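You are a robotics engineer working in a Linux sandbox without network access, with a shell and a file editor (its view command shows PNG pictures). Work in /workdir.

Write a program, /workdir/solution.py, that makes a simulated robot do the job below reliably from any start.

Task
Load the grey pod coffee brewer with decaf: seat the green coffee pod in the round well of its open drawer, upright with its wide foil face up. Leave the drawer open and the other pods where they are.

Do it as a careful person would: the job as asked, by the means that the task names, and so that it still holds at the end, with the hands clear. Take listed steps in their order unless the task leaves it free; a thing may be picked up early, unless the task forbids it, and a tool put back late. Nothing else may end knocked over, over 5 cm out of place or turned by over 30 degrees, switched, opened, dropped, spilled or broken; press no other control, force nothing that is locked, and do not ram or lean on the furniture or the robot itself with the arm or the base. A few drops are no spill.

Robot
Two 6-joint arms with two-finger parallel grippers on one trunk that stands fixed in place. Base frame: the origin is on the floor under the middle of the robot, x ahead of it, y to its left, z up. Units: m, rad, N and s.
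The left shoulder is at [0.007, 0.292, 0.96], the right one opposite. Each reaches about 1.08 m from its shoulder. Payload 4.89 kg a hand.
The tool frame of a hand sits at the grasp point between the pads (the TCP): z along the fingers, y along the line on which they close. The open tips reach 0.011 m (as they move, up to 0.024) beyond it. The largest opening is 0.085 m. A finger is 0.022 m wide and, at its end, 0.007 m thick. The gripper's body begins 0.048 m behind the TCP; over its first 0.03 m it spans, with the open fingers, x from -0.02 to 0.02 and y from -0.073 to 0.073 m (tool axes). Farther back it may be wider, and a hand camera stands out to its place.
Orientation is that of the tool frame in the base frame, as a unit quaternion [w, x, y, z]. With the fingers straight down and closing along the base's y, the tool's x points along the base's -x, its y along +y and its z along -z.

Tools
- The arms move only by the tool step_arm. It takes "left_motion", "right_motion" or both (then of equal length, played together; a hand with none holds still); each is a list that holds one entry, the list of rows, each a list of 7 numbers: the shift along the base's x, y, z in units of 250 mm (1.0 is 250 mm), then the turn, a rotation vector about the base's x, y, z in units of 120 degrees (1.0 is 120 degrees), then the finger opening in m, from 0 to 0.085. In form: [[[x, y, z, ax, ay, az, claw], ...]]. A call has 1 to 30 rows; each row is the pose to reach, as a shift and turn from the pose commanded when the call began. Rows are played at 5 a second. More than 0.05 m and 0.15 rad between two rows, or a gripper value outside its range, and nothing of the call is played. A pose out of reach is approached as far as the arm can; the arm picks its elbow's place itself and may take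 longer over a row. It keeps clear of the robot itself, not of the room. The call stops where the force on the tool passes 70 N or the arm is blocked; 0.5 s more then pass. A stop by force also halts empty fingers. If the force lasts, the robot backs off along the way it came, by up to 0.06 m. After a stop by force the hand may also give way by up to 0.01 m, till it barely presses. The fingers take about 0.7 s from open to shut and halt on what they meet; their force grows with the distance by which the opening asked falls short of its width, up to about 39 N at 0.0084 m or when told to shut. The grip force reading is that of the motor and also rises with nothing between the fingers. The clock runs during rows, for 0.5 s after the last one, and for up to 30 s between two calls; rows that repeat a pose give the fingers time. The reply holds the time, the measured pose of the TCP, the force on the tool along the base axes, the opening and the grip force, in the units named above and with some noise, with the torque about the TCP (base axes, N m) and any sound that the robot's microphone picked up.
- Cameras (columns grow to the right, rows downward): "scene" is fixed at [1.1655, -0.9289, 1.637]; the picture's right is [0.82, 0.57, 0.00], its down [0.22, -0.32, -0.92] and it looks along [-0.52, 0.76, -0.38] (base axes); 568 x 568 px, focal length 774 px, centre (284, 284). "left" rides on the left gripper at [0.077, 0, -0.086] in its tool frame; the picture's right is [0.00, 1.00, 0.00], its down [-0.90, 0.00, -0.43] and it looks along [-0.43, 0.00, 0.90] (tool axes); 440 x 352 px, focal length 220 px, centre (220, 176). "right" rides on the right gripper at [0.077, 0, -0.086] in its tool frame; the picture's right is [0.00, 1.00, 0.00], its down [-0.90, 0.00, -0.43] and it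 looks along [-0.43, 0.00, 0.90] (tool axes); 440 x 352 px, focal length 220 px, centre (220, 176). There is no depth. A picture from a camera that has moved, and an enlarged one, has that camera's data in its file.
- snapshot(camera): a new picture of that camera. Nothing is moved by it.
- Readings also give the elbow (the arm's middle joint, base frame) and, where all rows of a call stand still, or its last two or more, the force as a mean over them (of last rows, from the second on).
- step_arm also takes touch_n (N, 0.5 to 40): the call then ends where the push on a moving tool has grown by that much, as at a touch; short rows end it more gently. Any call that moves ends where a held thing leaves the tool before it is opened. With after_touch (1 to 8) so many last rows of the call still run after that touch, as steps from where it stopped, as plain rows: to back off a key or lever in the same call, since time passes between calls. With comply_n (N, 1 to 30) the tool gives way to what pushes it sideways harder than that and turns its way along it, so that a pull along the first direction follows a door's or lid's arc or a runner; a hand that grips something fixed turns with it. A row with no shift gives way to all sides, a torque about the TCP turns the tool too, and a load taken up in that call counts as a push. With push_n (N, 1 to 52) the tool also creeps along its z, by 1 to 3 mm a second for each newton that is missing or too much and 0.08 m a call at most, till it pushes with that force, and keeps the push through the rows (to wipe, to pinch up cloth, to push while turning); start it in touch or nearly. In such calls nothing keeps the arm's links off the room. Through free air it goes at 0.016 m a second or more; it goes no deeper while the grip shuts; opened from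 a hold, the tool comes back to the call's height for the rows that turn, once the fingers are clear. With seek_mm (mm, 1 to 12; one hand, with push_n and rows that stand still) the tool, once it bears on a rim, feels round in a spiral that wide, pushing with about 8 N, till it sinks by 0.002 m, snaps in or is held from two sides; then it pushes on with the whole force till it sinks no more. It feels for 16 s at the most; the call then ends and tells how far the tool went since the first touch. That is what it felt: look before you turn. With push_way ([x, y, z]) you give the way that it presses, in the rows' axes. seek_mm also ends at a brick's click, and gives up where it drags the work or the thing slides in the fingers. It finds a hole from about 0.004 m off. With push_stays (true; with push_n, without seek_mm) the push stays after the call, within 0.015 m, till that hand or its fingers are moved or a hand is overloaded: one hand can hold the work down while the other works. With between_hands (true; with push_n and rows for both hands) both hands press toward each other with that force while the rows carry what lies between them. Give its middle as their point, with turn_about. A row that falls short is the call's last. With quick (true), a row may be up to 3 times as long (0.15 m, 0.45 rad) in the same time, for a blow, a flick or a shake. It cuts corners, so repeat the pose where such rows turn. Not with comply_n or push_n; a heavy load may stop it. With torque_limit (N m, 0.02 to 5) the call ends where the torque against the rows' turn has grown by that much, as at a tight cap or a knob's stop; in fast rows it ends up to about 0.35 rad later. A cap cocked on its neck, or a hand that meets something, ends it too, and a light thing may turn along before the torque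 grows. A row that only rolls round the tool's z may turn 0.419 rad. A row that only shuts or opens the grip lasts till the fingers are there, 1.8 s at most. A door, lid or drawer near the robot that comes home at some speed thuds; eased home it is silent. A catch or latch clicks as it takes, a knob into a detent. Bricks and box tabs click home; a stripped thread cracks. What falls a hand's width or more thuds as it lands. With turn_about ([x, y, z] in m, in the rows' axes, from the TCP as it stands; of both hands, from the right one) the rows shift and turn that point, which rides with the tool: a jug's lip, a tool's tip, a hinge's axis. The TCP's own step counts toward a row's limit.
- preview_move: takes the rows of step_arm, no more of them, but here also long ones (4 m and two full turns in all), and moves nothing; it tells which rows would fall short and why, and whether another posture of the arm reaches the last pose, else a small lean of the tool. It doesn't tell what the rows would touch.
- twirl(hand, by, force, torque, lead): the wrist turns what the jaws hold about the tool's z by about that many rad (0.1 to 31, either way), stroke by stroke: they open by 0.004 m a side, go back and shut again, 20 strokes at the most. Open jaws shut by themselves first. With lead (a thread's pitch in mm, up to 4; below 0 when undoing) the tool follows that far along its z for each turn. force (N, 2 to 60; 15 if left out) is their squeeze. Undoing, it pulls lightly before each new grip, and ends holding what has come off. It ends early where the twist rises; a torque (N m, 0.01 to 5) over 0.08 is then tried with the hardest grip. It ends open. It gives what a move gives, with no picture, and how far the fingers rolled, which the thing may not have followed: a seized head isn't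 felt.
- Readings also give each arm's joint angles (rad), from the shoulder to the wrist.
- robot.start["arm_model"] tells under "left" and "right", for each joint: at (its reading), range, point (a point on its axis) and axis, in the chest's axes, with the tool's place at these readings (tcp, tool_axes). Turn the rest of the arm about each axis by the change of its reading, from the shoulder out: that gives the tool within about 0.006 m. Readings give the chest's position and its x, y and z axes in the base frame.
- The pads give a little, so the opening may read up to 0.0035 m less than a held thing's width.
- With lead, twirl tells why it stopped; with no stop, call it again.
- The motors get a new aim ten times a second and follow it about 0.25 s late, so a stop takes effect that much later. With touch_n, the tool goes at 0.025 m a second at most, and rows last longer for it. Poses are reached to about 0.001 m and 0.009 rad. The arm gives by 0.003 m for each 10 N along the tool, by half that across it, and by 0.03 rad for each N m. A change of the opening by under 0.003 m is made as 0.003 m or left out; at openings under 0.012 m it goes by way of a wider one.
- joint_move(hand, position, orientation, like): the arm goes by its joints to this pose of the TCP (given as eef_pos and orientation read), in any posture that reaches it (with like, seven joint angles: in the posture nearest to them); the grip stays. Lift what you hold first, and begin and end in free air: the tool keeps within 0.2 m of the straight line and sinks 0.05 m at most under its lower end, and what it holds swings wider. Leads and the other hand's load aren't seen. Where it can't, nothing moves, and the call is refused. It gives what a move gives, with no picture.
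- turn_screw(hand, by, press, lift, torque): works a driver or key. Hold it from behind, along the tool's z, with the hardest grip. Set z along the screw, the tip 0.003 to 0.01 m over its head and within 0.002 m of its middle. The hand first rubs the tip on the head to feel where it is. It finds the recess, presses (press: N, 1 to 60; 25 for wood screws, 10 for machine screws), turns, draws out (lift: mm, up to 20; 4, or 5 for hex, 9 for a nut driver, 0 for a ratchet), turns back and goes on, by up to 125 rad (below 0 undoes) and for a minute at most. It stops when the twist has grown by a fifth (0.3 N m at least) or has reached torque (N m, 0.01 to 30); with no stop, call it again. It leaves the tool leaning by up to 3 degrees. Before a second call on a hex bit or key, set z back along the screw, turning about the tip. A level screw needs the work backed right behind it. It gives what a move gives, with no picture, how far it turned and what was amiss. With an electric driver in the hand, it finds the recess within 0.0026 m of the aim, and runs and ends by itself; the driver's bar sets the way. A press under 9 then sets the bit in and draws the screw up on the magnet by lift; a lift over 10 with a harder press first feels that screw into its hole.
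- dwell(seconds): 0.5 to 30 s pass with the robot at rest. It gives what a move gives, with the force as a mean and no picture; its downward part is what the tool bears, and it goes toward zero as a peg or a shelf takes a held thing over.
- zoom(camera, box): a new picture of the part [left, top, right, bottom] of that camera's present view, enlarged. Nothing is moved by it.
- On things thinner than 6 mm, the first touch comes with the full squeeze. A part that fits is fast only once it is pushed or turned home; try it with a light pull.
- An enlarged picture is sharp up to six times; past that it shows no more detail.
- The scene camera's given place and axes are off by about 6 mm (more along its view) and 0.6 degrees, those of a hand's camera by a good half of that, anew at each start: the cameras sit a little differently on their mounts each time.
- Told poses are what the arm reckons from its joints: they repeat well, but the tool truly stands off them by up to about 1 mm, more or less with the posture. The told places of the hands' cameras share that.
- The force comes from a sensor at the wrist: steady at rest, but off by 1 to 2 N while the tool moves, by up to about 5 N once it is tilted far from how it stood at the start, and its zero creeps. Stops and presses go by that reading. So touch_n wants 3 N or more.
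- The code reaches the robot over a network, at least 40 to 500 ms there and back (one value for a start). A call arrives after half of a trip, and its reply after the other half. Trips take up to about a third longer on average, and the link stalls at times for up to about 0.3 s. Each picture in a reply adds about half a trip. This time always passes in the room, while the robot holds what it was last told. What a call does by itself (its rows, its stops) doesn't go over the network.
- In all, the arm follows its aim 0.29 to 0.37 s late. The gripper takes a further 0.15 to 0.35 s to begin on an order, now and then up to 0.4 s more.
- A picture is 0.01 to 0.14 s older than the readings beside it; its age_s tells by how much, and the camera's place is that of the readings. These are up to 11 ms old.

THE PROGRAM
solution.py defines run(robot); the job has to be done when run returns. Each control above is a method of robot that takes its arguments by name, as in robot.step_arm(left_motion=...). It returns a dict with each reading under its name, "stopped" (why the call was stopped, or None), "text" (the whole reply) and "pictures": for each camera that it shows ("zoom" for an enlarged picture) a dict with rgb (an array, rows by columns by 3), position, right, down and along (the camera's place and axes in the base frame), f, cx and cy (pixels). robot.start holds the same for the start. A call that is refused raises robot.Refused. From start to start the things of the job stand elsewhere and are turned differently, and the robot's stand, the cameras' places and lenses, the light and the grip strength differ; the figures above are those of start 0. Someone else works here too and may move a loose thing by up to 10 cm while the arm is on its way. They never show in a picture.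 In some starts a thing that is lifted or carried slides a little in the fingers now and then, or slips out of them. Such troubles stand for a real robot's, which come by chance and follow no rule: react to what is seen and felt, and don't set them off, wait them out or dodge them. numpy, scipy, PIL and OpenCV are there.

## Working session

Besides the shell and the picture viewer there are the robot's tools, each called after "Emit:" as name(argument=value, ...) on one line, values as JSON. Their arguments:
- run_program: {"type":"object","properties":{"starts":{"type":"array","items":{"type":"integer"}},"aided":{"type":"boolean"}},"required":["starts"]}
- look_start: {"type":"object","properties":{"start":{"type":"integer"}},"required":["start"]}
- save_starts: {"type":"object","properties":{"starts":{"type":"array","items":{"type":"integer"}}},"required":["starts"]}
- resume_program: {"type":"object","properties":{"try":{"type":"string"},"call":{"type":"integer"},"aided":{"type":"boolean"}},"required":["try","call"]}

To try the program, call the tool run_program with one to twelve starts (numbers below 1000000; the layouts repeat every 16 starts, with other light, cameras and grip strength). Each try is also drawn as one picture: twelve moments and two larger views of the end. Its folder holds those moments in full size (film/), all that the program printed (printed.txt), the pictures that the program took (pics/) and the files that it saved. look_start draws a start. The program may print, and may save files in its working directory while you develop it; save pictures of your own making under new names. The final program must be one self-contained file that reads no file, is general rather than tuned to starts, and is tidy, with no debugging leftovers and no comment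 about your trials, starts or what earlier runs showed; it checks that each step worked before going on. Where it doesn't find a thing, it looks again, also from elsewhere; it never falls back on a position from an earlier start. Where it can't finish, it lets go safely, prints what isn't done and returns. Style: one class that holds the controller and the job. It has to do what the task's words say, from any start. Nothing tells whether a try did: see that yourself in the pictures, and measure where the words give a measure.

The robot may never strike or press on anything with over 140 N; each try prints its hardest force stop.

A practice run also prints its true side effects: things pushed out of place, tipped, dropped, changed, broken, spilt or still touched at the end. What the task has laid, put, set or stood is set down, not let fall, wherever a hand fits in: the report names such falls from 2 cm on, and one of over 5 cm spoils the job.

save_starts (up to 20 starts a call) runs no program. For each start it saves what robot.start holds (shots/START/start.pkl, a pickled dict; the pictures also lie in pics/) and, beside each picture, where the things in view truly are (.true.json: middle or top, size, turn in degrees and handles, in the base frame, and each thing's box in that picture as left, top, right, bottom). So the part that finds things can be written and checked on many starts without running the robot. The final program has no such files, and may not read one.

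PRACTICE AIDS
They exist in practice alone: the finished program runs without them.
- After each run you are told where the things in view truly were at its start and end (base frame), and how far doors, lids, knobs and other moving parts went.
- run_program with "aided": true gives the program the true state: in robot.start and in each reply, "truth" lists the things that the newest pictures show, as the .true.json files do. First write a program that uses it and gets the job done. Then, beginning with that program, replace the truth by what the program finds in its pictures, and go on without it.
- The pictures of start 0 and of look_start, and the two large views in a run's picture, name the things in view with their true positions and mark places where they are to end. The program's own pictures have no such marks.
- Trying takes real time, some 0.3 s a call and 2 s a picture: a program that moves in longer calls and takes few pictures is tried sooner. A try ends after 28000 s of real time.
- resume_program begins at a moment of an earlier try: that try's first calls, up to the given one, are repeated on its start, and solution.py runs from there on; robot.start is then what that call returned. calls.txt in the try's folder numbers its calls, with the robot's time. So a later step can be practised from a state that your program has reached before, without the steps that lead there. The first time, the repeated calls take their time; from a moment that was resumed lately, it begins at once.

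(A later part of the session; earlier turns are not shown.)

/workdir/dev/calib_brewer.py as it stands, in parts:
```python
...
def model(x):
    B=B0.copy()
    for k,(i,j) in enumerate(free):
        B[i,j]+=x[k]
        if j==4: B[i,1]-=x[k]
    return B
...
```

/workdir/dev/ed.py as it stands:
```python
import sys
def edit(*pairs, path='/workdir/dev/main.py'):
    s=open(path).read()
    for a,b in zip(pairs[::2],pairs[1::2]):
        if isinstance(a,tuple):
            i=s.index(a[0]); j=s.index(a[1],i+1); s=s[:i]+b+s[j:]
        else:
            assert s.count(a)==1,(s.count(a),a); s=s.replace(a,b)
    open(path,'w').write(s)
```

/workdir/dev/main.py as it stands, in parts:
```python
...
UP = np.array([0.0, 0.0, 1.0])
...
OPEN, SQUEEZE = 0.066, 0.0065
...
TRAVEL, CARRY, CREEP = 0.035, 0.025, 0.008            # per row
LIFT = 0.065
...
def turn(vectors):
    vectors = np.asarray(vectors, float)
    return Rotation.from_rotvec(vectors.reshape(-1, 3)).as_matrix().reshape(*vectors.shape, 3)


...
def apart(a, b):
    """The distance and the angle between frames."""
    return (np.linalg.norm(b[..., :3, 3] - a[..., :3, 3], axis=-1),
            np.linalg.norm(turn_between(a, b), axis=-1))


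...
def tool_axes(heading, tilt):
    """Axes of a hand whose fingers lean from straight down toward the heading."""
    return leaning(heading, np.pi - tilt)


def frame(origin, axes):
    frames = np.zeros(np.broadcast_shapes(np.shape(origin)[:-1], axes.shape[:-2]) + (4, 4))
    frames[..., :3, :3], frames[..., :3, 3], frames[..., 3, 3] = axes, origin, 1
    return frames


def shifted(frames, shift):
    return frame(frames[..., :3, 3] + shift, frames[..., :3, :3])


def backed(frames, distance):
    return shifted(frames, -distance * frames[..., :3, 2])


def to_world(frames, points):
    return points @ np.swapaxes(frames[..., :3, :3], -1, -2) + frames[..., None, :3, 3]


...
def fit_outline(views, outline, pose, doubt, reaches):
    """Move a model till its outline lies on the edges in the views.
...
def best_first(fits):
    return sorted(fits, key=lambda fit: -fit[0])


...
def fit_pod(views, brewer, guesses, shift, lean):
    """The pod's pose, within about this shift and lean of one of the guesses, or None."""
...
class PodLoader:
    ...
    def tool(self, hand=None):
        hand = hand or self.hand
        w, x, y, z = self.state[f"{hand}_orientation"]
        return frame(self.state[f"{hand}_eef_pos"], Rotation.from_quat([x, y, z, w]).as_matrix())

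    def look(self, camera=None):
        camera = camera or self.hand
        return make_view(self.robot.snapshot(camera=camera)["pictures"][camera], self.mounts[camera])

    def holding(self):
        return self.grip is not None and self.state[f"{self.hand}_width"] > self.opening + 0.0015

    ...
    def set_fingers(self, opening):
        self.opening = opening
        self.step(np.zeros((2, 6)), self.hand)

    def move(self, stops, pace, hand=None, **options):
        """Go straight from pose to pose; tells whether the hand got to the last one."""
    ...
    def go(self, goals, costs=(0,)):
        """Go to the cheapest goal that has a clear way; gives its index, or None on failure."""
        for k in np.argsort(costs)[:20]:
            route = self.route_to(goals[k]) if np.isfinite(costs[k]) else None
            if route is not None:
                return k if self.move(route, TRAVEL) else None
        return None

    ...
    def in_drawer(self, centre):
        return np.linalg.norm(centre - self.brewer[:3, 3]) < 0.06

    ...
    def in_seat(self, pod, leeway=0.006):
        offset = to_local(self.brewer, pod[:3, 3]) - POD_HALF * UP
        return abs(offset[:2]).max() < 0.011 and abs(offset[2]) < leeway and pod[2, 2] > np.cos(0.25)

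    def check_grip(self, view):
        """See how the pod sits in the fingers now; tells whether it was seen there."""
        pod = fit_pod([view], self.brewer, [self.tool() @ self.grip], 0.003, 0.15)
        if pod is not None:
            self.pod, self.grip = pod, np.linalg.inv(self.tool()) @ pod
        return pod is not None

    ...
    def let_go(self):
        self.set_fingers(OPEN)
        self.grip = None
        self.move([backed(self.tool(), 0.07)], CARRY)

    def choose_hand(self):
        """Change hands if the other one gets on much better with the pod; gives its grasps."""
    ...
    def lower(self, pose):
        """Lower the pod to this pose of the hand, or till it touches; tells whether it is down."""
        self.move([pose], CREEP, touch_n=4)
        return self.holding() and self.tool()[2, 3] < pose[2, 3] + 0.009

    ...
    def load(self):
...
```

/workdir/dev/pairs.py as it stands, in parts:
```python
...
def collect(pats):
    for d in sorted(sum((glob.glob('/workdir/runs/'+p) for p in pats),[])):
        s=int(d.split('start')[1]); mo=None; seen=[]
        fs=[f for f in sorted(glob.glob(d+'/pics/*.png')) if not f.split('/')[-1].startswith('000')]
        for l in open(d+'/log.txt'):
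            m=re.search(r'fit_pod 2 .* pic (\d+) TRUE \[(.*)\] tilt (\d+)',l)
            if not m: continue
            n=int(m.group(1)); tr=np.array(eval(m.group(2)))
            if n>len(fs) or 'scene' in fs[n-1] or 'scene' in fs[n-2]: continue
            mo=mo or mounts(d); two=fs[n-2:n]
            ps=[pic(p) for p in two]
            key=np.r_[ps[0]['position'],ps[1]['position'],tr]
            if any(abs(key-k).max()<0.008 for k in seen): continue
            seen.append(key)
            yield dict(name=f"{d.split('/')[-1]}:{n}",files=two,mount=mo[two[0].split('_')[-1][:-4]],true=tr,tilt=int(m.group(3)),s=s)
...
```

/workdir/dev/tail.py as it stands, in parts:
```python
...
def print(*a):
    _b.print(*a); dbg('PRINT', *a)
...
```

```bash
cd /workdir; python3 - <<'E'
import sys; sys.path.insert(0,'dev')
from ed import edit
edit(("    def pick_up(self):","    def lower("),'''    def close_in(self, hold):
        """Bring the open fingers round the pod, with an eye on it; tells whether they got there."""
        hidden = self.in_drawer(self.pod[:3, 3])  # behind the front plate
        for leeway, gap in ((0.012, 0.045), (0.005, 0.0), (0.004, None)):
            pod = self.pod if hidden else fit_pod([self.look()], self.brewer, [self.pod], 0.008, 0.02)
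            if pod is None or apart(pod, self.pod)[0] > leeway:
                print("The pod is not where it was.")
                return False
            self.pod = shifted(self.pod, pod[:3, 3] - self.pod[:3, 3])
            if gap is not None and not self.move([backed(self.pod @ hold, gap)], CREEP, touch_n=6):
                print("The hand was stopped on its way to the pod.")
                self.failed.append(self.pod @ hold)
                return False
        return True

    def pinch(self, hold, width):
        """Close the fingers; tells whether they hold the pod as planned."""
        self.grip = np.linalg.inv(self.tool()) @ self.pod
        self.set_fingers(width - SQUEEZE)
        gripped = self.holding() and (self.in_drawer(self.pod[:3, 3]) or self.check_grip(self.look()))
        if gripped and np.linalg.norm((self.grip @ hold)[:3, 3]) < 0.006:
            return True
        print("The pod is not well between the fingers.")
        self.failed.append(self.tool())
        return False

    def pick_up(self):
        """Take the pod, if possible in a way that lets it be seated; back off if that fails."""
        holds, widths, cost = self.choose_hand()
        grasps = self.pod @ holds
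        k = self.go(backed(grasps, 0.09), cost + 0.2 * apart(self.tool(), grasps)[1])
        if k is None:
            print("The hand found no way to the pod.")
        elif self.close_in(holds[k]) and self.pinch(holds[k], widths[k]):
            self.move([shifted(self.tool(), LIFT * UP)], CARRY)
        else:
            self.let_go()

''',
'''"""Put the pod down on open counter: upright, or else lying so that it can be taken well."""''','''"""Put the pod down on open counter, as near to upright as the hold allows."""''')
E
cat dev/main.py dev/tail.py dev/stress5.py > solution.py; timeout 500 python3 dev/sim.py fall 6 1 | tail -3
```

```text
6 / 6 t,cpu,held [65.5  5.2 22.1]
```

Emit:
run_program(starts=[40,41,45], aided=true)

```text
start 40: the program ran to its end; ended at 218 s after 156 calls; force stops 0; side effects: none; picture: runs/023_start40/film.png
truly, at the start (base frame, m): coffee pod middle [0.705, -0.187, 0.94], turned 157.0 degrees; pod seat top [0.72, 0.178, 1.182], turned -21.0 degrees; large cup button middle [0.686, 0.267, 1.203], slid to -0.0 (shut 0.0, open 0.004); pod drawer middle [0.713, 0.159, 1.194], slid to 0.085 (shut 0.0, open 0.085); small cup button middle [0.699, 0.3, 1.203], slid to -0.0 (shut 0.0, open 0.004); wine glass middle [0.793, 0.228, 1.373], turned -135.0 degrees
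truly, at the end (base frame, m): coffee pod middle [0.721, 0.174, 1.202], turned 71.0 degrees; pod seat top [0.72, 0.179, 1.182], turned -21.0 degrees
truly, parts that move: large cup button slides from 0 (shut) to 4 (open) mm: -0 at the start, -0 to -0 on the way, -0 at the end; pod drawer slides from 0 (shut) to 85 (open) mm: 85 at the start, 84.2 to 85 on the way, 84.4 at the end; small cup button slides from 0 (shut) to 4 (open) mm: -0 at the start, -0 to -0 on the way, -0 at the end; coffee drawer slides from 0 (shut) to 420 (open) mm: 0 at the start, 0 to 0 on the way, 0 at the end

start 41: the program ran to its end; ended at 201 s after 136 calls; force stops 0; side effects: none; picture: runs/023_start41/film.png
truly, at the start (base frame, m): coffee pod middle [0.35, -0.15, 0.94], turned 118.0 degrees; pod drawer middle [0.666, 0.058, 1.194], slid to 0.085 (shut 0.0, open 0.085); large cup button middle [0.724, 0.153, 1.203], slid to -0.0 (shut 0.0, open 0.004); wine glass middle [0.772, 0.05, 1.373], turned 180.0 degrees; wine glass middle [0.765, -0.06, 1.373], turned 180.0 degrees; small cup button middle [0.756, 0.167, 1.203], slid to -0.0 (shut 0.0, open 0.004)
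truly, at the end (base frame, m): coffee pod middle [0.677, 0.066, 1.202], turned -62.0 degrees
truly, parts that move: pod drawer slides from 0 (shut) to 85 (open) mm: 85 at the start, 84.6 to 85 on the way, 84.9 at the end; large cup button slides from 0 (shut) to 4 (open) mm: -0 at the start, -0 to -0 on the way, -0 at the end; small cup button slides from 0 (shut) to 4 (open) mm: -0 at the start, -0 to -0 on the way, -0 at the end; coffee drawer slides from 0 (shut) to 420 (open) mm: 0 at the start, 0 to 0 on the way, 0 at the end

start 45: the program ran to its end; ended at 276 s after 168 calls; force stops 0; side effects: none; picture: runs/023_start45/film.png
truly, at the start (base frame, m): coffee pod middle [0.626, -0.122, 0.94], turned -113.0 degrees; pod drawer middle [0.616, 0.108, 1.194], slid to 0.085 (shut 0.0, open 0.085); large cup button middle [0.674, 0.203, 1.203], slid to -0.0 (shut 0.0, open 0.004); wine glass middle [0.722, 0.1, 1.373], turned 180.0 degrees; wine glass middle [0.725, -0.12, 1.373], turned 180.0 degrees; wine glass middle [0.715, -0.01, 1.373], turned 180.0 degrees; small cup button middle [0.706, 0.217, 1.203], slid to -0.0 (shut 0.0, open 0.004); drinking glass middle [0.715, -0.19, 1.56], turned 180.0 degrees; drinking glass middle [0.725, -0.075, 1.56], turned 180.0 degrees; stoneware mug middle [0.76, 0.046, 1.546], turned -30.0 degrees; stoneware mug middle [0.763, 0.233, 1.546], turned -80.0 degrees
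truly, at the end (base frame, m): coffee pod middle [0.633, 0.124, 1.202], turned 37.0 degrees
truly, parts that move: pod drawer slides from 0 (shut) to 85 (open) mm: 85 at the start, 80.9 to 85 on the way, 80.9 at the end; large cup button slides from 0 (shut) to 4 (open) mm: -0 at the start, -0 to -0 on the way, -0 at the end; small cup button slides from 0 (shut) to 4 (open) mm: -0 at the start, -0 to -0 on the way, -0 at the end; coffee drawer slides from 0 (shut) to 420 (open) mm: 0 at the start, 0 to 0 on the way, 0 at the end
```

```bash
cd /workdir; for s in 40 41 45; do echo == $s; grep -h "fit_pod 2\|DROP\|PRINT\|left the tool\|no place" runs/023_start$s/log.txt | sed 's/ cpu [0-9.]*\]//; s/ xz [-0-9.]*//; s/fit_pod 2//; s/  */ /g; s/ pic [0-9]*//' | cut -c1-100; done
```

```text
== 40
[14.2 [ 0.705 -0.187 0.942] z:(hd -67 pol 1) 0.79 TRUE [0.705, -0.187, 0.94] tilt 0
DROP [ 9. -9. 37.]
[54.0 [0.715 0.179 1.21 ] z:(hd 52 pol 50) 0.69 TRUE [0.718, 0.18, 1.209] tilt 44
[85.2 [0.616 0.119 0.939] z:(hd 120 pol 82) 0.58 TRUE [0.616, 0.117, 0.94] tilt 82
[117.5 [0.583 0.125 0.941] z:(hd -35 pol 2) 0.84 TRUE [0.583, 0.123, 0.94] tilt 0
DROP [11. -9. 39.]
[150.1 [0.724 0.171 1.203] z:(hd -59 pol 2) 0.72 TRUE [0.724, 0.17, 1.202] tilt 0
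[178.0 [0.61 0.112 0.942] z:(hd -46 pol 1) 0.8 TRUE [0.609, 0.112, 0.94] tilt 0
DROP [ 4. 1. 35.]
[212.9 [0.721 0.174 1.203] z:(hd -60 pol 2) 0.76 TRUE [0.721, 0.174, 1.202] tilt 0
== 41
[15.3 [ 0.351 -0.15 0.939] z:(hd -23 pol 2) 0.73 TRUE [0.35, -0.15, 0.94] tilt 0
[22.6 PRINT The pod is not where it was.
[30.9 [ 0.365 -0.067 0.94 ] z:(hd -38 pol 1) 0.8 TRUE [0.364, -0.067, 0.94] tilt 0
DROP [ 14. -12. 38.]
[68.6 [0.685 0.071 1.201] z:(hd -111 pol 4) 0.75 TRUE [0.683, 0.07, 1.202] tilt 0
[96.2 [0.493 0.034 0.939] z:(hd -56 pol 2) 0.76 TRUE [0.492, 0.034, 0.94] tilt 0
DROP [ 4. 3. 53.]
[132.3 [0.691 0.065 1.201] z:(hd -93 pol 3) 0.7 TRUE [0.689, 0.064, 1.202] tilt 0
[160.6 [0.494 0.035 0.94 ] z:(hd -55 pol 2) 0.76 TRUE [0.493, 0.034, 0.94] tilt 0
DROP [ 7. -1. 45.]
[195.4 [0.679 0.067 1.2 ] z:(hd -116 pol 5) 0.71 TRUE [0.677, 0.066, 1.202] tilt 0
== 45
[22.4 [ 0.627 -0.122 0.939] z:(hd -78 pol 2) 0.84 TRUE [0.626, -0.122, 0.94] tilt 0
DROP [ 8. -2. 58.]
[61.7 [0.642 0.126 1.202] z:(hd -127 pol 4) 0.7 TRUE [0.639, 0.126, 1.202] tilt 0
[93.4 [0.443 0.087 0.939] z:(hd -72 pol 2) 0.81 TRUE [0.441, 0.087, 0.94] tilt 0
DROP [ 3. -12. 62.]
[131.8 None 0.5 TRUE [0.635, 0.121, 1.211] tilt 123
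[140.6 [0.633 0.118 1.21 ] z:(hd 110 pol 73) 0.55 TRUE [0.635, 0.121, 1.211] tilt 123
[152.2 PRINT The pod is not well between the fingers.
[162.7 [0.642 0.127 1.202] z:(hd 180 pol 178) 0.84 TRUE [0.641, 0.127, 1.202] tilt 180
[197.6 [0.449 0.089 0.938] z:(hd 119 pol 79) 0.67 TRUE [0.448, 0.088, 0.94] tilt 82
[232.6 [0.445 0.087 0.939] z:(hd -92 pol 1) 0.82 TRUE [0.443, 0.086, 0.94] tilt 0
DROP [19. -8. 36.]
[270.1 [0.636 0.125 1.201] z:(hd -126 pol 4) 0.73 TRUE [0.633, 0.124, 1.202] tilt 0
```

```bash
cd /workdir; awk 'length>110{print FILENAME": "FNR": "length}' dev/main.py | tr '\n' ';'; python3 -m pyflakes dev/main.py 2>&1 | head; awk 'length>110{print FNR": "$0}' dev/main.py
```

```text
dev/main.py: 301: 111;dev/main.py: 438: 115;dev/main.py: 439: 113;dev/main.py: 465: 111;dev/main.py: 476: 116;dev/main.py: 557: 114;dev/main.py: 564: 115;dev/main.py: 661: 112;dev/main.py: 764: 115;
python3.13: No module named pyflakes
301:     for keep, reaches in ((20, (0.015, 0.012)), (5, (0.012, 0.008, 0.008, 0.005)), (1, (0.005, 0.003, 0.003))):
438:         kinds += [(0 * UP, sign * np.pi / 2, across, back, 0.041, cost) for back, cost in ((0.013, 8), (0.027, 9))]
439:     holds = [backed(frame(aim, tool_axes(HEADINGS, lean) @ roll), back) for aim, lean, roll, back, _, _ in kinds]
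465:     return np.stack(points, -2), np.stack(axes, -2), link @ frame(model["tcp"], np.array(model["tool_axes"]).T)
476:             step = np.linalg.solve(effect @ effect.transpose(0, 2, 1) + 1e-5 * np.eye(6), effect @ error[..., None])
557:         cells = np.clip((points[..., :2] - MAP_CORNER) / MAP_CELL + 0.5, 0, np.subtract(MAP_SHAPE, 1)).astype(int)
564:         forearm = [joints[..., 2, :] + k * (joints[..., 3, :] - joints[..., 2, :]) for k in (0, 0.3, 0.6, 0.85, 1)]
661:         cost = self.costs([shifted(poses, 0.06 * UP), shifted(poses, 0.008 * UP), backed(poses, 0.07)], spheres)
764:         self.pod = frame(seat + 0.2 * out - (seat[2] - self.counter) * UP if centre is None else centre, np.eye(3))
```

```bash
cd /workdir; python3 - <<'E'
import sys; sys.path.insert(0,'dev')
from ed import edit
edit(
('"""Seat the green','from functools'),'''"""Seat the green coffee pod, foil up, in the open drawer of the brewer.

The brewer and the pod are found by fitting their outlines to the pictures. The
pod is taken by its rim with the hand leaning back, so that the wrist keeps
clear of what hangs over the brewer, and is lowered into the well till it
touches. A pod that has fallen over is stood up on the counter and taken again.
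Poses are 4 x 4 frames in the base frame; lengths are in metres.
"""
''',
("# The pod's origin is its middle","\n\n# Geometry"),'''# The pod's origin is its middle, and z points to the foil.
POD_HALF, POD_FOOT, POD_NECK, POD_RIM = 0.0205, 0.017, 0.021, 0.023  # half its height, and radii
UPRIGHT, LYING, OVERTURNED = np.radians([0, 82, 180])                # its axis at rest, from straight up

# The hand, in the tool's axes, and the arm.
CAMERA = np.array([0.077, 0.0, -0.086])
SIGHT = np.array([-np.sin(0.24), 0.0, np.cos(0.24)])  # a line of sight that clears the fingers
FINGER_CORNER = np.array([0.011, 0.0, 0.022])         # the lowest point of a hand that leans back
JOINTS = [0, 1, 3, 4, 5, 6]                           # the readings of the joints that move
SHOULDER_REACH = 0.168                                # farther ahead, its housing may meet the counter

OPEN, SQUEEZE = 0.066, 0.0065               # the opening, and how far under the pod's width to close
DEEP, SHALLOW = -0.003, 0.007               # from the TCP to the held rim, along the fingers
TRAVEL, CARRY, CREEP = 0.035, 0.025, 0.008  # per row
LIFT = 0.065
ROUNDS = 40
SEAT_LEANS = np.radians([35, 42, 48])
HEADINGS = np.radians(np.arange(-180, 180, 15))
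CIRCLE = np.array([[np.cos(a), np.sin(a)] for a in np.linspace(0, 2 * np.pi, 48, endpoint=False)])
MAP_CORNER, MAP_CELL, MAP_SHAPE = np.array([0.1, -0.9]), 0.005, (220, 360)
''',
'for _ in range(40):','for _ in range(ROUNDS):',
("    for keep, reaches in ((20","    return fits[0] if"),'''    stages = (20, (0.015, 0.012)), (5, (0.012, 0.008, 0.008, 0.005)), (1, (0.005, 0.003, 0.003))
    for keep, reaches in stages:
        fits = [fit_outline(views, brewer_outline, pose, doubt, reaches) for _, pose in fits]
        fits = best_first(fits)[:keep]
''',
("    rim, body, straight, across =","\n\n# The arm"),'''    rim, body, straight, across = POD_HALF * UP, -0.008 * UP, np.eye(3), turn(np.pi / 2 * UP)
    kinds = [(rim, lean, straight, DEEP, 0.045, 3.5) for lean in SEAT_LEANS]
    for sign in (1, -1):
        kinds += [(rim, sign * lean, straight, SHALLOW, 0.045, np.interp(lean, [1.0, 1.4], [4, 7]))
                  for lean in np.radians([20, 35, 42, 50, 65, 82, 100, 115, 130])]
        kinds += [(body, sign * lean, straight, 0.003, 0.040, 7.5) for lean in np.radians([128, 135])]
        kinds += [(0 * UP, sign * np.pi / 2, across, back, 0.041, cost)
                  for back, cost in ((0.013, 8), (0.027, 9))]
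    holds = [backed(frame(aim, tool_axes(HEADINGS, lean) @ roll), back)
             for aim, lean, roll, back, _, _ in kinds]
    widths, costs = np.repeat([kind[4:] for kind in kinds], len(HEADINGS), axis=0).T
    return np.concatenate(holds), widths, costs
''',
'''    return np.stack(points, -2), np.stack(axes, -2), link @ frame(model["tcp"], np.array(model["tool_axes"]).T)
''','''    tool = link @ frame(model["tcp"], np.array(model["tool_axes"]).T)
    return np.stack(points, -2), np.stack(axes, -2), tool
''',
'''            step = np.linalg.solve(effect @ effect.transpose(0, 2, 1) + 1e-5 * np.eye(6), effect @ error[..., None])
''','''            damped = effect @ effect.transpose(0, 2, 1) + 1e-5 * np.eye(6)
            step = np.linalg.solve(damped, effect @ error[..., None])
''',
("        cells = np.clip((points","        return self.free["),'''        """How far from these points the counter is bare."""
        cells = ((points[..., :2] - MAP_CORNER) / MAP_CELL + 0.5).astype(int)
        cells = np.clip(cells, 0, np.subtract(MAP_SHAPE, 1))
''',
("        forearm = [joints","        points = np.concatenate([to_world(poses"),'''        upper, lower = joints[..., 2, :], joints[..., 3, :]
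        forearm = [upper + share * (lower - upper) for share in (0, 0.3, 0.6, 0.85, 1)]
        links = np.stack([*forearm, joints[..., 4, :], joints[..., 5, :]], -2)
''',
'''        cost = self.costs([shifted(poses, 0.06 * UP), shifted(poses, 0.008 * UP), backed(poses, 0.07)], spheres)
''','''        stops = [shifted(poses, 0.06 * UP), shifted(poses, 0.008 * UP), backed(poses, 0.07)]
        cost = self.costs(stops, spheres)
''',
'''        self.pod = frame(seat + 0.2 * out - (seat[2] - self.counter) * UP if centre is None else centre, np.eye(3))
''','''        ahead = [*(seat + 0.2 * out)[:2], self.counter]
        self.pod = frame(ahead if centre is None else centre, np.eye(3))
''',
'''        """Roughly where the pod is, from a green patch of its size in the well or on the counter."""
''','''        """Roughly where the pod is, from a green patch of its size in the drawer or on the counter."""
''',
'''    def in_seat(self, pod, leeway=0.006):
''','''    def in_seat(self, pod, leeway=0.006):
        """Whether a pod stands foil up in the well, within so much of its floor."""
''',
'''    def load(self):
''','''    def load(self):
        """Go on till the pod is seen standing in the well."""
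''',
)
E
awk 'length>110{print FNR": "$0}' dev/main.py; sed -n 495,830p dev/main.py
```

```text
    def __init__(self, robot):
        self.robot = robot
        self.state = robot.start
        self.models = robot.start["arm_model"]
        self.chest = frame(robot.start["chest position"], np.array(robot.start["chest axes"]).T)
        self.height = min(self.tool(hand)[2, 3] for hand in SIDES)  # where the hands wait
        self.hand = "right"
        self.opening = OPEN
        self.mounts = {"scene": np.zeros(3)}
        self.brewer = None   # its frame
        self.counter = None  # its height
        self.inward = None   # the level direction toward the wall behind the brewer
        self.free = None     # map of the free room on the counter
        self.pod = None      # where the green pod was last seen
        self.grip = None     # its frame in the tool's axes while it's held
        self.failed = []     # poses that the hand didn't get to

    # Reading and moving

    def tool(self, hand=None):
        hand = hand or self.hand
        w, x, y, z = self.state[f"{hand}_orientation"]
        return frame(self.state[f"{hand}_eef_pos"], Rotation.from_quat([x, y, z, w]).as_matrix())

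    def look(self, camera=None):
        camera = camera or self.hand
        return make_view(self.robot.snapshot(camera=camera)["pictures"][camera], self.mounts[camera])

    def holding(self):
        return self.grip is not None and self.state[f"{self.hand}_width"] > self.opening + 0.0015

    def step(self, rows, hand, **options):
        """Play rows of shifts and turns; tells whether they ran without a stop."""
        motion = [[*map(float, row), float(self.opening)] for row in rows]
        try:
            self.state = self.robot.step_arm(**{f"{hand}_motion": [motion]}, **options)
        except self.robot.Refused as refusal:
            print(f"A move was refused: {refusal}")
            return False
        return not self.state["stopped"]

    def set_fingers(self, opening):
        self.opening = opening
        self.step(np.zeros((2, 6)), self.hand)

    def move(self, stops, pace, hand=None, **options):
        """Go straight from pose to pose; tells whether the hand got to the last one."""
        hand = hand or self.hand
        poses = self.tool(hand)[None]
        for stop in stops:
            distance, angle = apart(poses[-1], stop)
            if distance > 0.001 or angle > 0.005:
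                poses = np.r_[poses, between(poses[-1], stop, int(max(distance, angle / 3.4) / pace) + 1)]
        held = self.holding()
        for k in range(1, len(poses), 25):
            here, part = self.tool(hand), poses[k:k + 25]
            rows = np.c_[(part[:, :3, 3] - here[:3, 3]) / 0.25, turn_between(here, part) / np.radians(120)]
            ran = self.step(rows, hand, **options)
            distance, angle = apart(self.tool(hand), part[-1])
            if not ran or distance > 0.006 or angle > 0.04:
                if not options and self.holding() == held:
                    self.failed.append(stops[-1])
                return False
        return True

    # Planning

    def behind_drawer(self, points):
        """How far points lie nearer to the wall than the front of the brewer's head."""
        return (points - to_world(self.brewer, np.array([HEAD[3], 0, 0]))) @ self.inward

    def free_around(self, points):
        """How far from these points the counter is bare."""
        cells = ((points[..., :2] - MAP_CORNER) / MAP_CELL + 0.5).astype(int)
        cells = np.clip(cells, 0, np.subtract(MAP_SHAPE, 1))
        return self.free[cells[..., 0], cells[..., 1]]

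    def judge(self, poses, angles, spheres, floor):
        """The strain of standing so (infinite if the arm can't), and the room to each obstacle."""
        model = self.models[self.hand]
        joints, _, tools = arm_chain(model, self.chest, angles)
        upper, lower = joints[..., 2, :], joints[..., 3, :]
        forearm = [upper + share * (lower - upper) for share in (0, 0.3, 0.6, 0.85, 1)]
        links = np.stack([*forearm, joints[..., 4, :], joints[..., 5, :]], -2)
        points = np.concatenate([to_world(poses, spheres[:, :3]), links], -2)
        radii = np.r_[spheres[:, 3], np.full(links.shape[-2], 0.06)]
        height, behind = points[..., 2] - self.counter, self.behind_drawer(points)
        overhead = np.maximum(-behind, self.brewer[2, 3] + HEAD[5] + 0.015 - points[..., 2])
        mast = np.linalg.norm(points[..., :2] - self.chest[:2, 3], axis=-1) - 0.07
        off = points - self.tool(OTHER[self.hand])[:3, 3]
        other = np.linalg.norm(np.minimum(off, [np.inf, np.inf, 0]), axis=-1) - 0.07
        room = np.array([height - floor, brewer_distance(self.brewer, points), overhead, mast, other]) - radii

        crowding = np.maximum(radii + 0.02 - self.free_around(points), 0) * (height - radii < 0.05)
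        elbow, (low, high) = angles[..., 2], np.array(model["range"])[JOINTS].T
        strain = (60 * crowding.max(-1) + 30 * np.maximum(behind + radii, 0).max(-1)
                  + 3 * np.maximum(0.7 - elbow, 0) + 8 * np.maximum(elbow - 2.3, 0))
        reached = (apart(tools, poses)[0] < 0.002) & (elbow > 0.36)
        reached &= ((angles > low + 0.05) & (angles < high - 0.05)).all(-1)
        reached &= joints[..., 1, 0] - self.chest[0, 3] < SHOULDER_REACH
        return np.where(reached, strain, np.inf), room.min(-1)

    def costs(self, stops, spheres, floor=0.0, margin=0.002):
        """For each choice of poses in turn (stops by choices by 4 by 4), how bad it is to go there."""
        model = self.models[self.hand]
        home = np.array(model["at"])[JOINTS]
        lead = between(arm_chain(model, self.chest, home)[2], stops[0], 8)
        angles = arm_follow(model, self.chest, home, np.r_[lead, stops])[len(lead):]
        angles[..., 5] = (angles[..., 5] + np.pi) % (2 * np.pi) - np.pi
        strain, room = self.judge(np.array(stops), angles, spheres, floor)
        cost = np.where(room.min(0) > margin, strain, np.inf).max(0)
        for pose, stop in ((pose, stop) for pose in self.failed for stop in stops):
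            distance, angle = apart(pose, stop)
            cost = cost + 2 * ((distance < 0.05) & (angle < 0.3))
        return cost

    def route_to(self, goal):
        """The stops of the easiest clear way to a pose, or None."""
        here, spheres = self.tool(), hand_spheres(self.opening)
        if self.holding():
            spheres = np.r_[spheres, [[*self.grip[:3, 3], POD_RIM + 0.003]]]
        open_air = to_world(self.brewer, np.array([0.22, 0, 0.1]))[0]
        ends = [np.array([end, shifted(end, 0.1 * UP), shifted(end, -0.1 * self.inward), backed(end, 0.1),
                          frame(open_air, end[:3, :3])]) for end in (here, goal)]
        first, last = np.repeat(ends[0], len(ends[1]), axis=0), np.tile(ends[1], (len(ends[0]), 1, 1))
        halfway = np.concatenate([between(first, last, 2, long_way)[0] for long_way in (False, True)])
        stops = np.array(np.broadcast_arrays(here, np.r_[first, first], halfway, np.r_[last, last], goal))
        poses = np.concatenate([stops[:1]] + [between(a, b, 8) for a, b in zip(stops, stops[1:])])
        now = np.array(self.state[f"{self.hand}_joint angles"])[JOINTS]
        angles = arm_follow(self.models[self.hand], self.chest, now, poses)
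        strain, room = self.judge(poses, angles, spheres, 0.038)
        distance, angle = apart(stops[:-1], stops[1:])
        cost = distance.sum(0) + 0.15 * angle.sum(0) + 0.1 * strain[1:].mean(0)
        cost += 40 * (np.maximum(0.008 - room[0], 0) + np.maximum(0.025 - room[1:].min(0), 0)).mean(0)
        cost[(room.min(1) < np.minimum(0.004, room[:, 0] - 0.001)).any(0)] = np.inf
        return stops[1:, cost.argmin()] if np.isfinite(cost.min()) else None

    def go(self, goals, costs=(0,)):
        """Go to the cheapest goal that has a clear way; gives its index, or None on failure."""
        for k in np.argsort(costs)[:20]:
            route = self.route_to(goals[k]) if np.isfinite(costs[k]) else None
            if route is not None:
                return k if self.move(route, TRAVEL) else None
        return None

    def park(self):
        self.go([frame([0.28, 0.38 * SIDES[self.hand], self.height], tool_axes(0, 0))])

    def change_hands(self):
        self.park()
        self.hand = OTHER[self.hand]

    def view_of(self, target, tilt, distance, earlier=()):
        """A picture of the target from about this tilt and from elsewhere than before, or None."""
        headings, tilts = grid(heading_of(self.inward) + HEADINGS, np.radians([10, 25, 40, 50])).T
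        axes = tool_axes(headings, tilts)
        sight = axes @ SIGHT
        poses = frame(target - distance * sight - axes @ CAMERA, axes)
        line = target - np.linspace(0.05, distance, 12)[:, None, None] * sight
        cost = self.costs([poses], hand_spheres(self.opening), 2 * POD_HALF, 0.015)
        cost += 2 * abs(tilts - tilt) + 0.3 * apart(self.tool(), poses)[1] - 0.5 * sight @ self.inward
        cost += 150 * np.maximum(0.03 - brewer_distance(self.brewer, line).min(0), 0)
        for view in earlier:
            cost += 3 * (sight @ unit(target - view["eye"]) > np.cos(0.35))
        return None if self.go(poses, cost) is None else self.look()

    def placings(self, grip, spot, ledge, headings, tilts, rest):
        """Poses of the hand that put the pod down on a spot so that it rests so, and their costs.

        They lie a little past the touch, unless the fingertips would then meet the ledge.
        """
        hands, spheres = frame(0 * UP, tool_axes(*grid(headings, tilts).T)), hand_spheres(2 * POD_RIM)
        askew = abs(np.arccos(np.clip((hands @ grip)[:, 2, 2], -1, 1)) - rest)
        near = askew <= max(askew.min(), 0.25)
        hands, askew, pods = hands[near], askew[near], hands[near] @ grip
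        poses = shifted(hands, spot - np.c_[pods[:, :2, 3], to_world(pods, POD_HULL)[..., 2].min(1)])
        tips = (to_world(poses, spheres[:, :3])[..., 2] - spheres[:, 3]).min(1)
        gap = np.maximum(ledge + 0.001 - tips, -0.004)
        poses = shifted(poses, np.outer(gap, UP))
        stops = [shifted(poses, 0.06 * UP), shifted(poses, 0.008 * UP), backed(poses, 0.07)]
        cost = self.costs(stops, spheres)
        return poses, np.where((askew <= 0.25) & (gap < 0.015), cost + 12 * askew, np.inf)

    def before_drawer(self, poses):
        """Where the hand rises to on its way to these poses in the drawer."""
        return shifted(poses, 0.15 * self.brewer[:3, 0] + 0.06 * UP)

    def seat_poses(self, grip):
        """Poses of the hand that stand the pod in the well, and their costs."""
        seat, out = self.brewer[:3, 3], self.brewer[:3, 0]
        headings, tilts = heading_of(-out) + np.radians(np.arange(-15, 16, 5)), np.radians(np.arange(26, 53))
        poses, cost = self.placings(grip, seat, seat[2] + TRAY[5], headings, tilts, UPRIGHT)
        cost += self.costs([self.before_drawer(poses)], hand_spheres(2 * POD_RIM))
        return poses, cost + 3 * abs(poses[:, :3, 1] @ out)

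    def seat_costs(self):
        """For each lean of a deep hold, how hard it is to seat the pod so."""
        holds = backed(frame(POD_HALF * UP, tool_axes(0, SEAT_LEANS)), DEEP)
        costs = [self.seat_poses(np.linalg.inv(hold))[1].min() for hold in holds]
        return costs + 3 * (SEAT_LEANS - SEAT_LEANS[0])

    def reach_costs(self, grasps):
        """How hard it is to come to each of these grasps and to lift the pod from there."""
        coming = self.costs([backed(grasps, 0.09), backed(grasps, 0.04), grasps], hand_spheres(OPEN))
        leaving = self.costs([grasps, shifted(grasps, LIFT * UP)], hand_spheres(2 * POD_RIM))
        return np.maximum(coming, leaving) - grasps[:, :3, 2] @ self.inward

    def drawer_grasps(self):
        """Like pod_grasps, for a pod that is askew in the drawer: pinches just over the tray."""
        axis, out = self.pod[:3, 2], self.brewer[:3, 0]
        headings, tilts, along = grid(heading_of(-out) + np.radians(np.arange(-30, 31, 10)),
                                      np.radians([28, 35, 42]), [0, 0.007, 0.014]).T
        axes = tool_axes(headings, tilts)
        aims = self.pod[:3, 3] + np.outer(along, axis if axis[2] > -0.45 else -axis)  # its higher end
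        aims[:, 2] = self.brewer[2, 3] + TRAY[5] + 0.0015
        holds = np.linalg.inv(self.pod) @ frame(aims - axes @ FINGER_CORNER, axes)
        skew = abs((axes[:, :, 0] * [1, 1, 0]) @ axis * (axes[:, :, 1] @ axis))
        return holds, np.full(len(holds), 0.040), 8 * skew - 60 * along

    def grasps(self):
        """Ways to hold the pod where it is, the widths held, and how hard it is to take it and go on."""
        if self.in_drawer(self.pod[:3, 3]):
            holds, widths, cost = self.drawer_grasps()
        else:
            holds, widths, cost = pod_grasps()
            direct = np.repeat(self.seat_costs(), len(HEADINGS))
            cost[:len(direct)] = np.minimum(direct, cost[:len(direct)])
        return holds, widths, cost + self.reach_costs(self.pod @ holds)

    def handy_spot(self):
        """A spot of open counter before the brewer that the hand gets to from many sides."""
        spots = to_world(self.brewer, grid(np.arange(0.1, 0.4, 0.03), np.arange(-0.2, 0.3, 0.03), [0]))
        spots[:, 2] = self.counter
        room = np.minimum(self.free_around(spots), 0.13)
        spots = spots[room > room.max() - 0.02]
        hands = frame(spots[:, None] + 2 * POD_HALF * UP, tool_axes(HEADINGS[::3], SEAT_LEANS[1]))
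        effort = np.minimum(self.reach_costs(hands.reshape(-1, 4, 4)), 3).reshape(len(spots), -1).mean(1)
        return spots[(effort + 2 * np.linalg.norm(spots - self.tool()[:3, 3], axis=1)).argmin()]

    # Finding

    def in_drawer(self, centre):
        return np.linalg.norm(centre - self.brewer[:3, 3]) < 0.06

    def glimpse(self, views):
        """Roughly where the pod is, from a green patch of its size in the drawer or on the counter."""
        for view in views:
            for hull in green_patches(view):
                ray = view["axes"] @ np.r_[((hull.min(0) + hull.max(0)) / 2 - view["middle"]) / view["f"], 1]
                for floor, reach in ((self.brewer[2, 3], 0.05), (self.counter, 0.9)):
                    distance = (floor + POD_HALF - view["eye"][2]) / min(ray[2], -1e-3)
                    centre = view["eye"] + distance * ray
                    size = np.ptp(hull @ CIRCLE.T, axis=0).mean() * distance / view["f"]
                    if 0.025 < size < 0.075 and np.linalg.norm(centre - self.brewer[:3, 3]) < reach:
                        return centre if floor == self.counter else self.brewer[:3, 3] + POD_HALF * UP
        return None

    def survey(self):
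        """Find the brewer and map the counter, choose the hand and put the other one aside."""
        pictures, views = self.robot.start["pictures"], []
        for hand in SIDES:
            told = make_view(pictures[hand], np.zeros(3))
            self.mounts[hand] = mount_error(told, self.tool(hand), self.state[f"{hand}_width"])
            views.append(make_view(pictures[hand], self.mounts[hand]))
        self.opening, fits = 0.085, []
        for heading, tilt, spread in ((0, 0.6, 0.2), (0.4, 0.7, 0.17), (-0.4, 0.7, 0.17), (0, 0.45, 0.28)):
            for hand, side in SIDES.items():
                self.move([frame([0.36, side * spread, self.height], tool_axes(heading, tilt))], TRAVEL, hand)
                views.append(self.look(hand))
            fits.append(find_brewer(views[-2:]))
            if fits[-1][0] > 0.5:
                break
        share, brewer = best_first(fits)[0]
        if share < 0.4:
            raise RuntimeError("the brewer was not found")
        self.brewer = brewer
        seat, out = self.brewer[:3, 3], self.brewer[:3, 0]
        self.counter = seat[2] + BREWER[:, 2].min()
        self.free, lines = map_counter(views, self.counter, seat + 0.15 * out)
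        walls = leaning(lines + np.arange(4) * np.pi / 2, 0)[:, :, 0]
        self.inward = walls[(walls @ out).argmin()]

        centre = self.glimpse(views[::-1] + [self.look("scene")])
        ahead = [*(seat + 0.2 * out)[:2], self.counter]
        self.pod = frame(ahead if centre is None else centre, np.eye(3))
        self.hand = "left" if self.pod[1, 3] < seat[1] else "right"
        self.change_hands()
        self.opening = OPEN

    def measure_pod(self, centre):
        """The pod's pose, from two close pictures that agree, or None."""
        views = []
        for tilt in (0.15, 0.7):
            view = self.view_of(centre, tilt, 0.25, views)
            centre = None if view is None else self.glimpse([view])
            if centre is None:
                return None
            views.append(view)
        rests = [(0, UPRIGHT), (0, OVERTURNED)] + [(heading, LYING) for heading in HEADINGS[::4]]
        guesses = [frame(centre, leaning(*rest)) for rest in rests]
        if self.in_drawer(centre):
            guesses += [shifted(guess, offset) for guess in guesses[:2] for offset in ring(0.006, 0)[::8]]
        return fit_pod(views, self.brewer, guesses, 0.03, 0.5)

    def find_pod(self):
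        """Look for the pod from here, then from all over the counter and with either hand."""
        around = to_world(self.brewer, np.c_[[0.2, 0.15, 0.1, 0.3, 0.0], [0, 0.3, -0.2, 0.5, 0.2], [0] * 5])
        around[:, 2] = self.counter
        for _ in SIDES:
            for target in [None, None, self.pod[:3, 3], *around, self.brewer[:3, 3]]:
                view = self.look() if target is None else self.view_of(target, 0.3, 0.4)
                centre = self.glimpse(([] if view is None else [view]) + [self.look("scene")])
                pod = None if centre is None else self.measure_pod(centre)
                if pod is not None:
                    self.pod = at_rest(pod, heading_of(self.inward))
                    lowest = to_world(self.pod, POD_HULL)[:, 2].min()
                    self.counter = lowest if abs(lowest - self.counter) < 0.01 else self.counter
                    return
            self.change_hands()
        raise RuntimeError("it was not found")

    def in_seat(self, pod, leeway=0.006):
        """Whether a pod stands foil up in the well, within so much of its floor."""
        offset = to_local(self.brewer, pod[:3, 3]) - POD_HALF * UP
        return abs(offset[:2]).max() < 0.011 and abs(offset[2]) < leeway and pod[2, 2] > np.cos(0.25)

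    def check_grip(self, view):
        """See how the pod sits in the fingers now; tells whether it was seen there."""
        pod = fit_pod([view], self.brewer, [self.tool() @ self.grip], 0.003, 0.15)
        if pod is not None:
            self.pod, self.grip = pod, np.linalg.inv(self.tool()) @ pod
        return pod is not None

    # The job
```

```bash
cd /workdir; python3 - <<'E'
import sys; sys.path.insert(0,'dev')
from ed import edit
edit("# poses that the hand didn't get to","# poses at which a move or a grip went wrong",
'''        upper, lower = joints[..., 2, :], joints[..., 3, :]
        forearm = [upper + share * (lower - upper) for share in (0, 0.3, 0.6, 0.85, 1)]
''','''        root, end = joints[..., 2, :], joints[..., 3, :]
        forearm = [root + share * (end - root) for share in (0, 0.3, 0.6, 0.85, 1)]
''',
'''        """The strain of standing so (infinite if the arm can't), and the room to each obstacle."""
''','''        """The strain of standing so (infinite if the arm can't), and the room to each obstacle.

        The obstacles: all under the floor (a height over the counter), the brewer, whatever may
        hang over it, the robot's mast and the other hand.
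        """
''')
E
cp dev/main.py solution.py; python3 -c "import solution"; timeout 500 python3 dev/sim.py moved 6 2 | tail -3
```

```text
6 / 6 t,cpu,held [45.5  3.2 14.7]
```

Emit:
run_program(starts=[48,49,50,51,52,53,54,55])

```text
start 48: the program ran to its end; ended at 59 s after 44 calls; force stops 0; side effects: none; picture: runs/024_start48/film.png
truly, at the start (base frame, m): coffee pod middle [0.768, -0.154, 0.94], turned 147.0 degrees; pod seat top [0.72, 0.178, 1.182], turned -21.0 degrees; large cup button middle [0.686, 0.267, 1.203], slid to -0.0 (shut 0.0, open 0.004); small cup button middle [0.699, 0.3, 1.203], slid to -0.0 (shut 0.0, open 0.004); pod drawer middle [0.713, 0.159, 1.194], slid to 0.085 (shut 0.0, open 0.085)
truly, at the end (base frame, m): coffee pod middle [0.719, 0.176, 1.202], turned -148.0 degrees; pod seat top [0.72, 0.178, 1.182], turned -21.0 degrees
truly, parts that move: large cup button slides from 0 (shut) to 4 (open) mm: -0 at the start, -0 to -0 on the way, -0 at the end; small cup button slides from 0 (shut) to 4 (open) mm: -0 at the start, -0 to -0 on the way, -0 at the end; pod drawer slides from 0 (shut) to 85 (open) mm: 85 at the start, 85 to 85 on the way, 85 at the end; coffee drawer slides from 0 (shut) to 420 (open) mm: 0 at the start, 0 to 0 on the way, 0 at the end
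The green pod stands in the well, foil up.

start 49: the program ran to its end; ended at 68 s after 51 calls; force stops 0; side effects: none; picture: runs/024_start49/film.png
truly, at the start (base frame, m): coffee pod middle [0.47, -0.201, 0.94], turned 60.0 degrees; pod seat top [0.635, 0.066, 1.182], turned -66.0 degrees; pod drawer middle [0.616, 0.058, 1.194], slid to 0.085 (shut 0.0, open 0.085); wine glass middle [0.722, 0.05, 1.373], turned 180.0 degrees; large cup button middle [0.674, 0.153, 1.203], slid to -0.0 (shut 0.0, open 0.004); wine glass middle [0.725, -0.17, 1.373], turned 180.0 degrees; wine glass middle [0.715, -0.06, 1.373], turned 180.0 degrees; small cup button middle [0.706, 0.167, 1.203], slid to -0.0 (shut 0.0, open 0.004); stoneware mug middle [0.76, -0.004, 1.546], turned -30.0 degrees; drinking glass middle [0.715, -0.24, 1.56], turned 180.0 degrees; drinking glass middle [0.725, -0.125, 1.56], turned 180.0 degrees
truly, at the end (base frame, m): coffee pod middle [0.635, 0.067, 1.202], turned 86.0 degrees; pod seat top [0.635, 0.066, 1.182], turned -66.0 degrees
truly, parts that move: pod drawer slides from 0 (shut) to 85 (open) mm: 85 at the start, 85 to 85 on the way, 85 at the end; large cup button slides from 0 (shut) to 4 (open) mm: -0 at the start, -0 to -0 on the way, -0 at the end; small cup button slides from 0 (shut) to 4 (open) mm: -0 at the start, -0 to -0 on the way, -0 at the end
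The pod is not where it was.
The green pod stands in the well, foil up.

start 50: the program ran to its end; ended at 175 s after 118 calls; force stops 0; side effects: none; picture: runs/024_start50/film.png
truly, at the start (base frame, m): coffee pod middle [0.474, -0.077, 0.94], turned 60.0 degrees; pod seat top [0.635, 0.166, 1.182], turned -66.0 degrees; pod drawer middle [0.616, 0.158, 1.194], slid to 0.085 (shut 0.0, open 0.085); wine glass middle [0.725, -0.07, 1.373], turned 180.0 degrees; wine glass middle [0.722, 0.15, 1.373], turned 180.0 degrees; large cup button middle [0.674, 0.253, 1.203], slid to -0.0 (shut 0.0, open 0.004); wine glass middle [0.715, 0.04, 1.373], turned 180.0 degrees; drinking glass middle [0.715, -0.14, 1.56], turned 180.0 degrees; small cup button middle [0.706, 0.267, 1.203], slid to -0.0 (shut 0.0, open 0.004); drinking glass middle [0.715, -0.26, 1.56], turned 180.0 degrees; drinking glass middle [0.725, -0.025, 1.56], turned 180.0 degrees; stoneware mug middle [0.76, 0.096, 1.546], turned -30.0 degrees
truly, at the end (base frame, m): coffee pod middle [0.637, 0.166, 1.202], turned 103.0 degrees; pod seat top [0.635, 0.166, 1.182], turned -66.0 degrees; pod drawer middle [0.616, 0.158, 1.194], slid to 0.085 (shut 0.0, open 0.085)
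truly, parts that move: pod drawer slides from 0 (shut) to 85 (open) mm: 85 at the start, 85 to 85 on the way, 85 at the end; large cup button slides from 0 (shut) to 4 (open) mm: -0 at the start, -0 to -0 on the way, -0 at the end; small cup button slides from 0 (shut) to 4 (open) mm: -0 at the start, -0 to -0 on the way, -0 at the end
The pod is not where it was.
The pod slipped out of the fingers.
The green pod stands in the well, foil up.

start 51: the program ran to its end; ended at 53 s after 39 calls; force stops 0; side effects: none; picture: runs/024_start51/film.png
truly, at the start (base frame, m): coffee pod middle [0.674, -0.094, 0.94], turned -155.0 degrees; pod seat top [0.685, 0.116, 1.182], turned -66.0 degrees; pod drawer middle [0.666, 0.108, 1.194], slid to 0.085 (shut 0.0, open 0.085); large cup button middle [0.724, 0.203, 1.203], slid to -0.0 (shut 0.0, open 0.004); wine glass middle [0.772, 0.1, 1.373], turned 180.0 degrees; wine glass middle [0.775, -0.12, 1.373], turned 180.0 degrees; wine glass middle [0.765, -0.01, 1.373], turned 180.0 degrees; small cup button middle [0.756, 0.217, 1.203], slid to -0.0 (shut 0.0, open 0.004)
truly, at the end (base frame, m): coffee pod middle [0.686, 0.118, 1.202], turned -132.0 degrees; pod seat top [0.685, 0.116, 1.182], turned -66.0 degrees
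truly, parts that move: pod drawer slides from 0 (shut) to 85 (open) mm: 85 at the start, 85 to 85 on the way, 85 at the end; large cup button slides from 0 (shut) to 4 (open) mm: -0 at the start, -0 to -0 on the way, -0 at the end; small cup button slides from 0 (shut) to 4 (open) mm: -0 at the start, -0 to -0 on the way, -0 at the end
The green pod stands in the well, foil up.

start 52: the program ran to its end; ended at 72 s after 51 calls; force stops 0; side effects: none; picture: runs/024_start52/film.png
truly, at the start (base frame, m): coffee pod middle [0.372, -0.235, 0.94], turned -161.0 degrees; pod drawer middle [0.666, 0.108, 1.194], slid to 0.085 (shut 0.0, open 0.085); wine glass middle [0.772, 0.1, 1.373], turned 180.0 degrees; large cup button middle [0.724, 0.203, 1.203], slid to -0.0 (shut 0.0, open 0.004); wine glass middle [0.765, -0.01, 1.373], turned 180.0 degrees; wine glass middle [0.775, -0.12, 1.373], turned 180.0 degrees
truly, at the end (base frame, m): coffee pod middle [0.687, 0.115, 1.202], turned -80.0 degrees
truly, parts that move: pod drawer slides from 0 (shut) to 85 (open) mm: 85 at the start, 85 to 85 on the way, 85 at the end; large cup button slides from 0 (shut) to 4 (open) mm: -0 at the start, -0 to -0 on the way, -0 at the end; coffee drawer slides from 0 (shut) to 420 (open) mm: 0 at the start, 0 to 0 on the way, 0 at the end; small cup button slides from 0 (shut) to 4 (open) mm: -0 at the start, -0 to -0 on the way, -0 at the end
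The pod is not where it was.
The green pod stands in the well, foil up.

start 53: the program ran to its end; ended at 106 s after 87 calls; force stops 0; side effects: pod on the floor; picture: runs/024_start53/film.png
truly, at the start (base frame, m): coffee pod middle [0.396, -0.115, 0.94], turned -72.0 degrees; pod drawer middle [0.666, 0.108, 1.194], slid to 0.085 (shut 0.0, open 0.085); wine glass middle [0.772, 0.1, 1.373], turned 180.0 degrees; wine glass middle [0.765, -0.01, 1.373], turned 180.0 degrees; wine glass middle [0.775, -0.12, 1.373], turned 180.0 degrees
truly, at the end (base frame, m): pod seat top [0.685, 0.116, 1.182], turned -66.0 degrees
truly, parts that move: pod drawer slides from 0 (shut) to 85 (open) mm: 85 at the start, 85 to 85 on the way, 85 at the end; large cup button slides from 0 (shut) to 4 (open) mm: -0 at the start, -0 to -0 on the way, -0 at the end; coffee drawer slides from 0 (shut) to 420 (open) mm: 0 at the start, 0 to 0 on the way, 0 at the end; top cutlery drawer slides from 0 (shut) to 420 (open) mm: 0 at the start, 0 to 0 on the way, 0 at the end; small cup button slides from 0 (shut) to 4 (open) mm: -0 at the start, -0 to -0 on the way, -0 at the end
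The pod is not where it was.
The pod slipped out of the fingers.
The green pod is not seated: it was not found.

start 54: the program ran to its end; ended at 68 s after 39 calls; force stops 0; side effects: none; picture: runs/024_start54/film.png
truly, at the start (base frame, m): coffee pod middle [0.539, -0.146, 0.94], turned -131.0 degrees; pod seat top [0.635, 0.116, 1.182], turned -66.0 degrees; pod drawer middle [0.616, 0.108, 1.194], slid to 0.085 (shut 0.0, open 0.085); wine glass middle [0.722, 0.1, 1.373], turned 180.0 degrees; large cup button middle [0.674, 0.203, 1.203], slid to -0.0 (shut 0.0, open 0.004); wine glass middle [0.715, -0.01, 1.373], turned 180.0 degrees; wine glass middle [0.725, -0.12, 1.373], turned 180.0 degrees; small cup button middle [0.706, 0.217, 1.203], slid to -0.0 (shut 0.0, open 0.004); drinking glass middle [0.715, -0.19, 1.56], turned 180.0 degrees; drinking glass middle [0.725, -0.075, 1.56], turned 180.0 degrees; drinking glass middle [0.715, -0.31, 1.56], turned 180.0 degrees; stoneware mug middle [0.76, 0.046, 1.546], turned -30.0 degrees; stoneware mug middle [0.763, 0.233, 1.546], turned -80.0 degrees
truly, at the end (base frame, m): coffee pod middle [0.637, 0.118, 1.202], turned -110.0 degrees; pod seat top [0.635, 0.116, 1.182], turned -66.0 degrees
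truly, parts that move: pod drawer slides from 0 (shut) to 85 (open) mm: 85 at the start, 85 to 85 on the way, 85 at the end; large cup button slides from 0 (shut) to 4 (open) mm: -0 at the start, -0 to -0 on the way, -0 at the end; small cup button slides from 0 (shut) to 4 (open) mm: -0 at the start, -0 to -0 on the way, -0 at the end
The green pod stands in the well, foil up.

start 55: the program ran to its end; ended at 320 s after 233 calls; force stops 0; side effects: none; picture: runs/024_start55/film.png
truly, at the start (base frame, m): coffee pod middle [0.303, -0.23, 0.94], turned 128.0 degrees; pod seat top [0.635, 0.116, 1.182], turned -66.0 degrees; pod drawer middle [0.616, 0.108, 1.194], slid to 0.085 (shut 0.0, open 0.085); wine glass middle [0.722, 0.1, 1.373], turned 180.0 degrees; large cup button middle [0.674, 0.203, 1.203], slid to -0.0 (shut 0.0, open 0.004); wine glass middle [0.725, -0.12, 1.373], turned 180.0 degrees; wine glass middle [0.715, -0.01, 1.373], turned 180.0 degrees; small cup button middle [0.706, 0.217, 1.203], slid to -0.0 (shut 0.0, open 0.004); coffee pod middle [0.45, -0.204, 0.94], turned 180.0 degrees
truly, at the end (base frame, m): coffee pod middle [0.636, 0.117, 1.202], turned -48.0 degrees; pod seat top [0.635, 0.116, 1.182], turned -66.0 degrees
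truly, parts that move: pod drawer slides from 0 (shut) to 85 (open) mm: 85 at the start, 85 to 85 on the way, 85 at the end; large cup button slides from 0 (shut) to 4 (open) mm: -0 at the start, -0 to -0 on the way, -0 at the end; small cup button slides from 0 (shut) to 4 (open) mm: -0 at the start, -0 to -0 on the way, -0 at the end; coffee drawer slides from 0 (shut) to 420 (open) mm: 0 at the start, 0 to 0 on the way, 0 at the end; top cutlery drawer slides from 0 (shut) to 420 (open) mm: 0 at the start, 0 to 0 on the way, 0 at the end
The pod slipped out of the fingers.
The pod slipped out of the fingers.
The pod slipped out of the fingers.
The pod slipped out of the fingers.
The green pod stands in the well, foil up.
```

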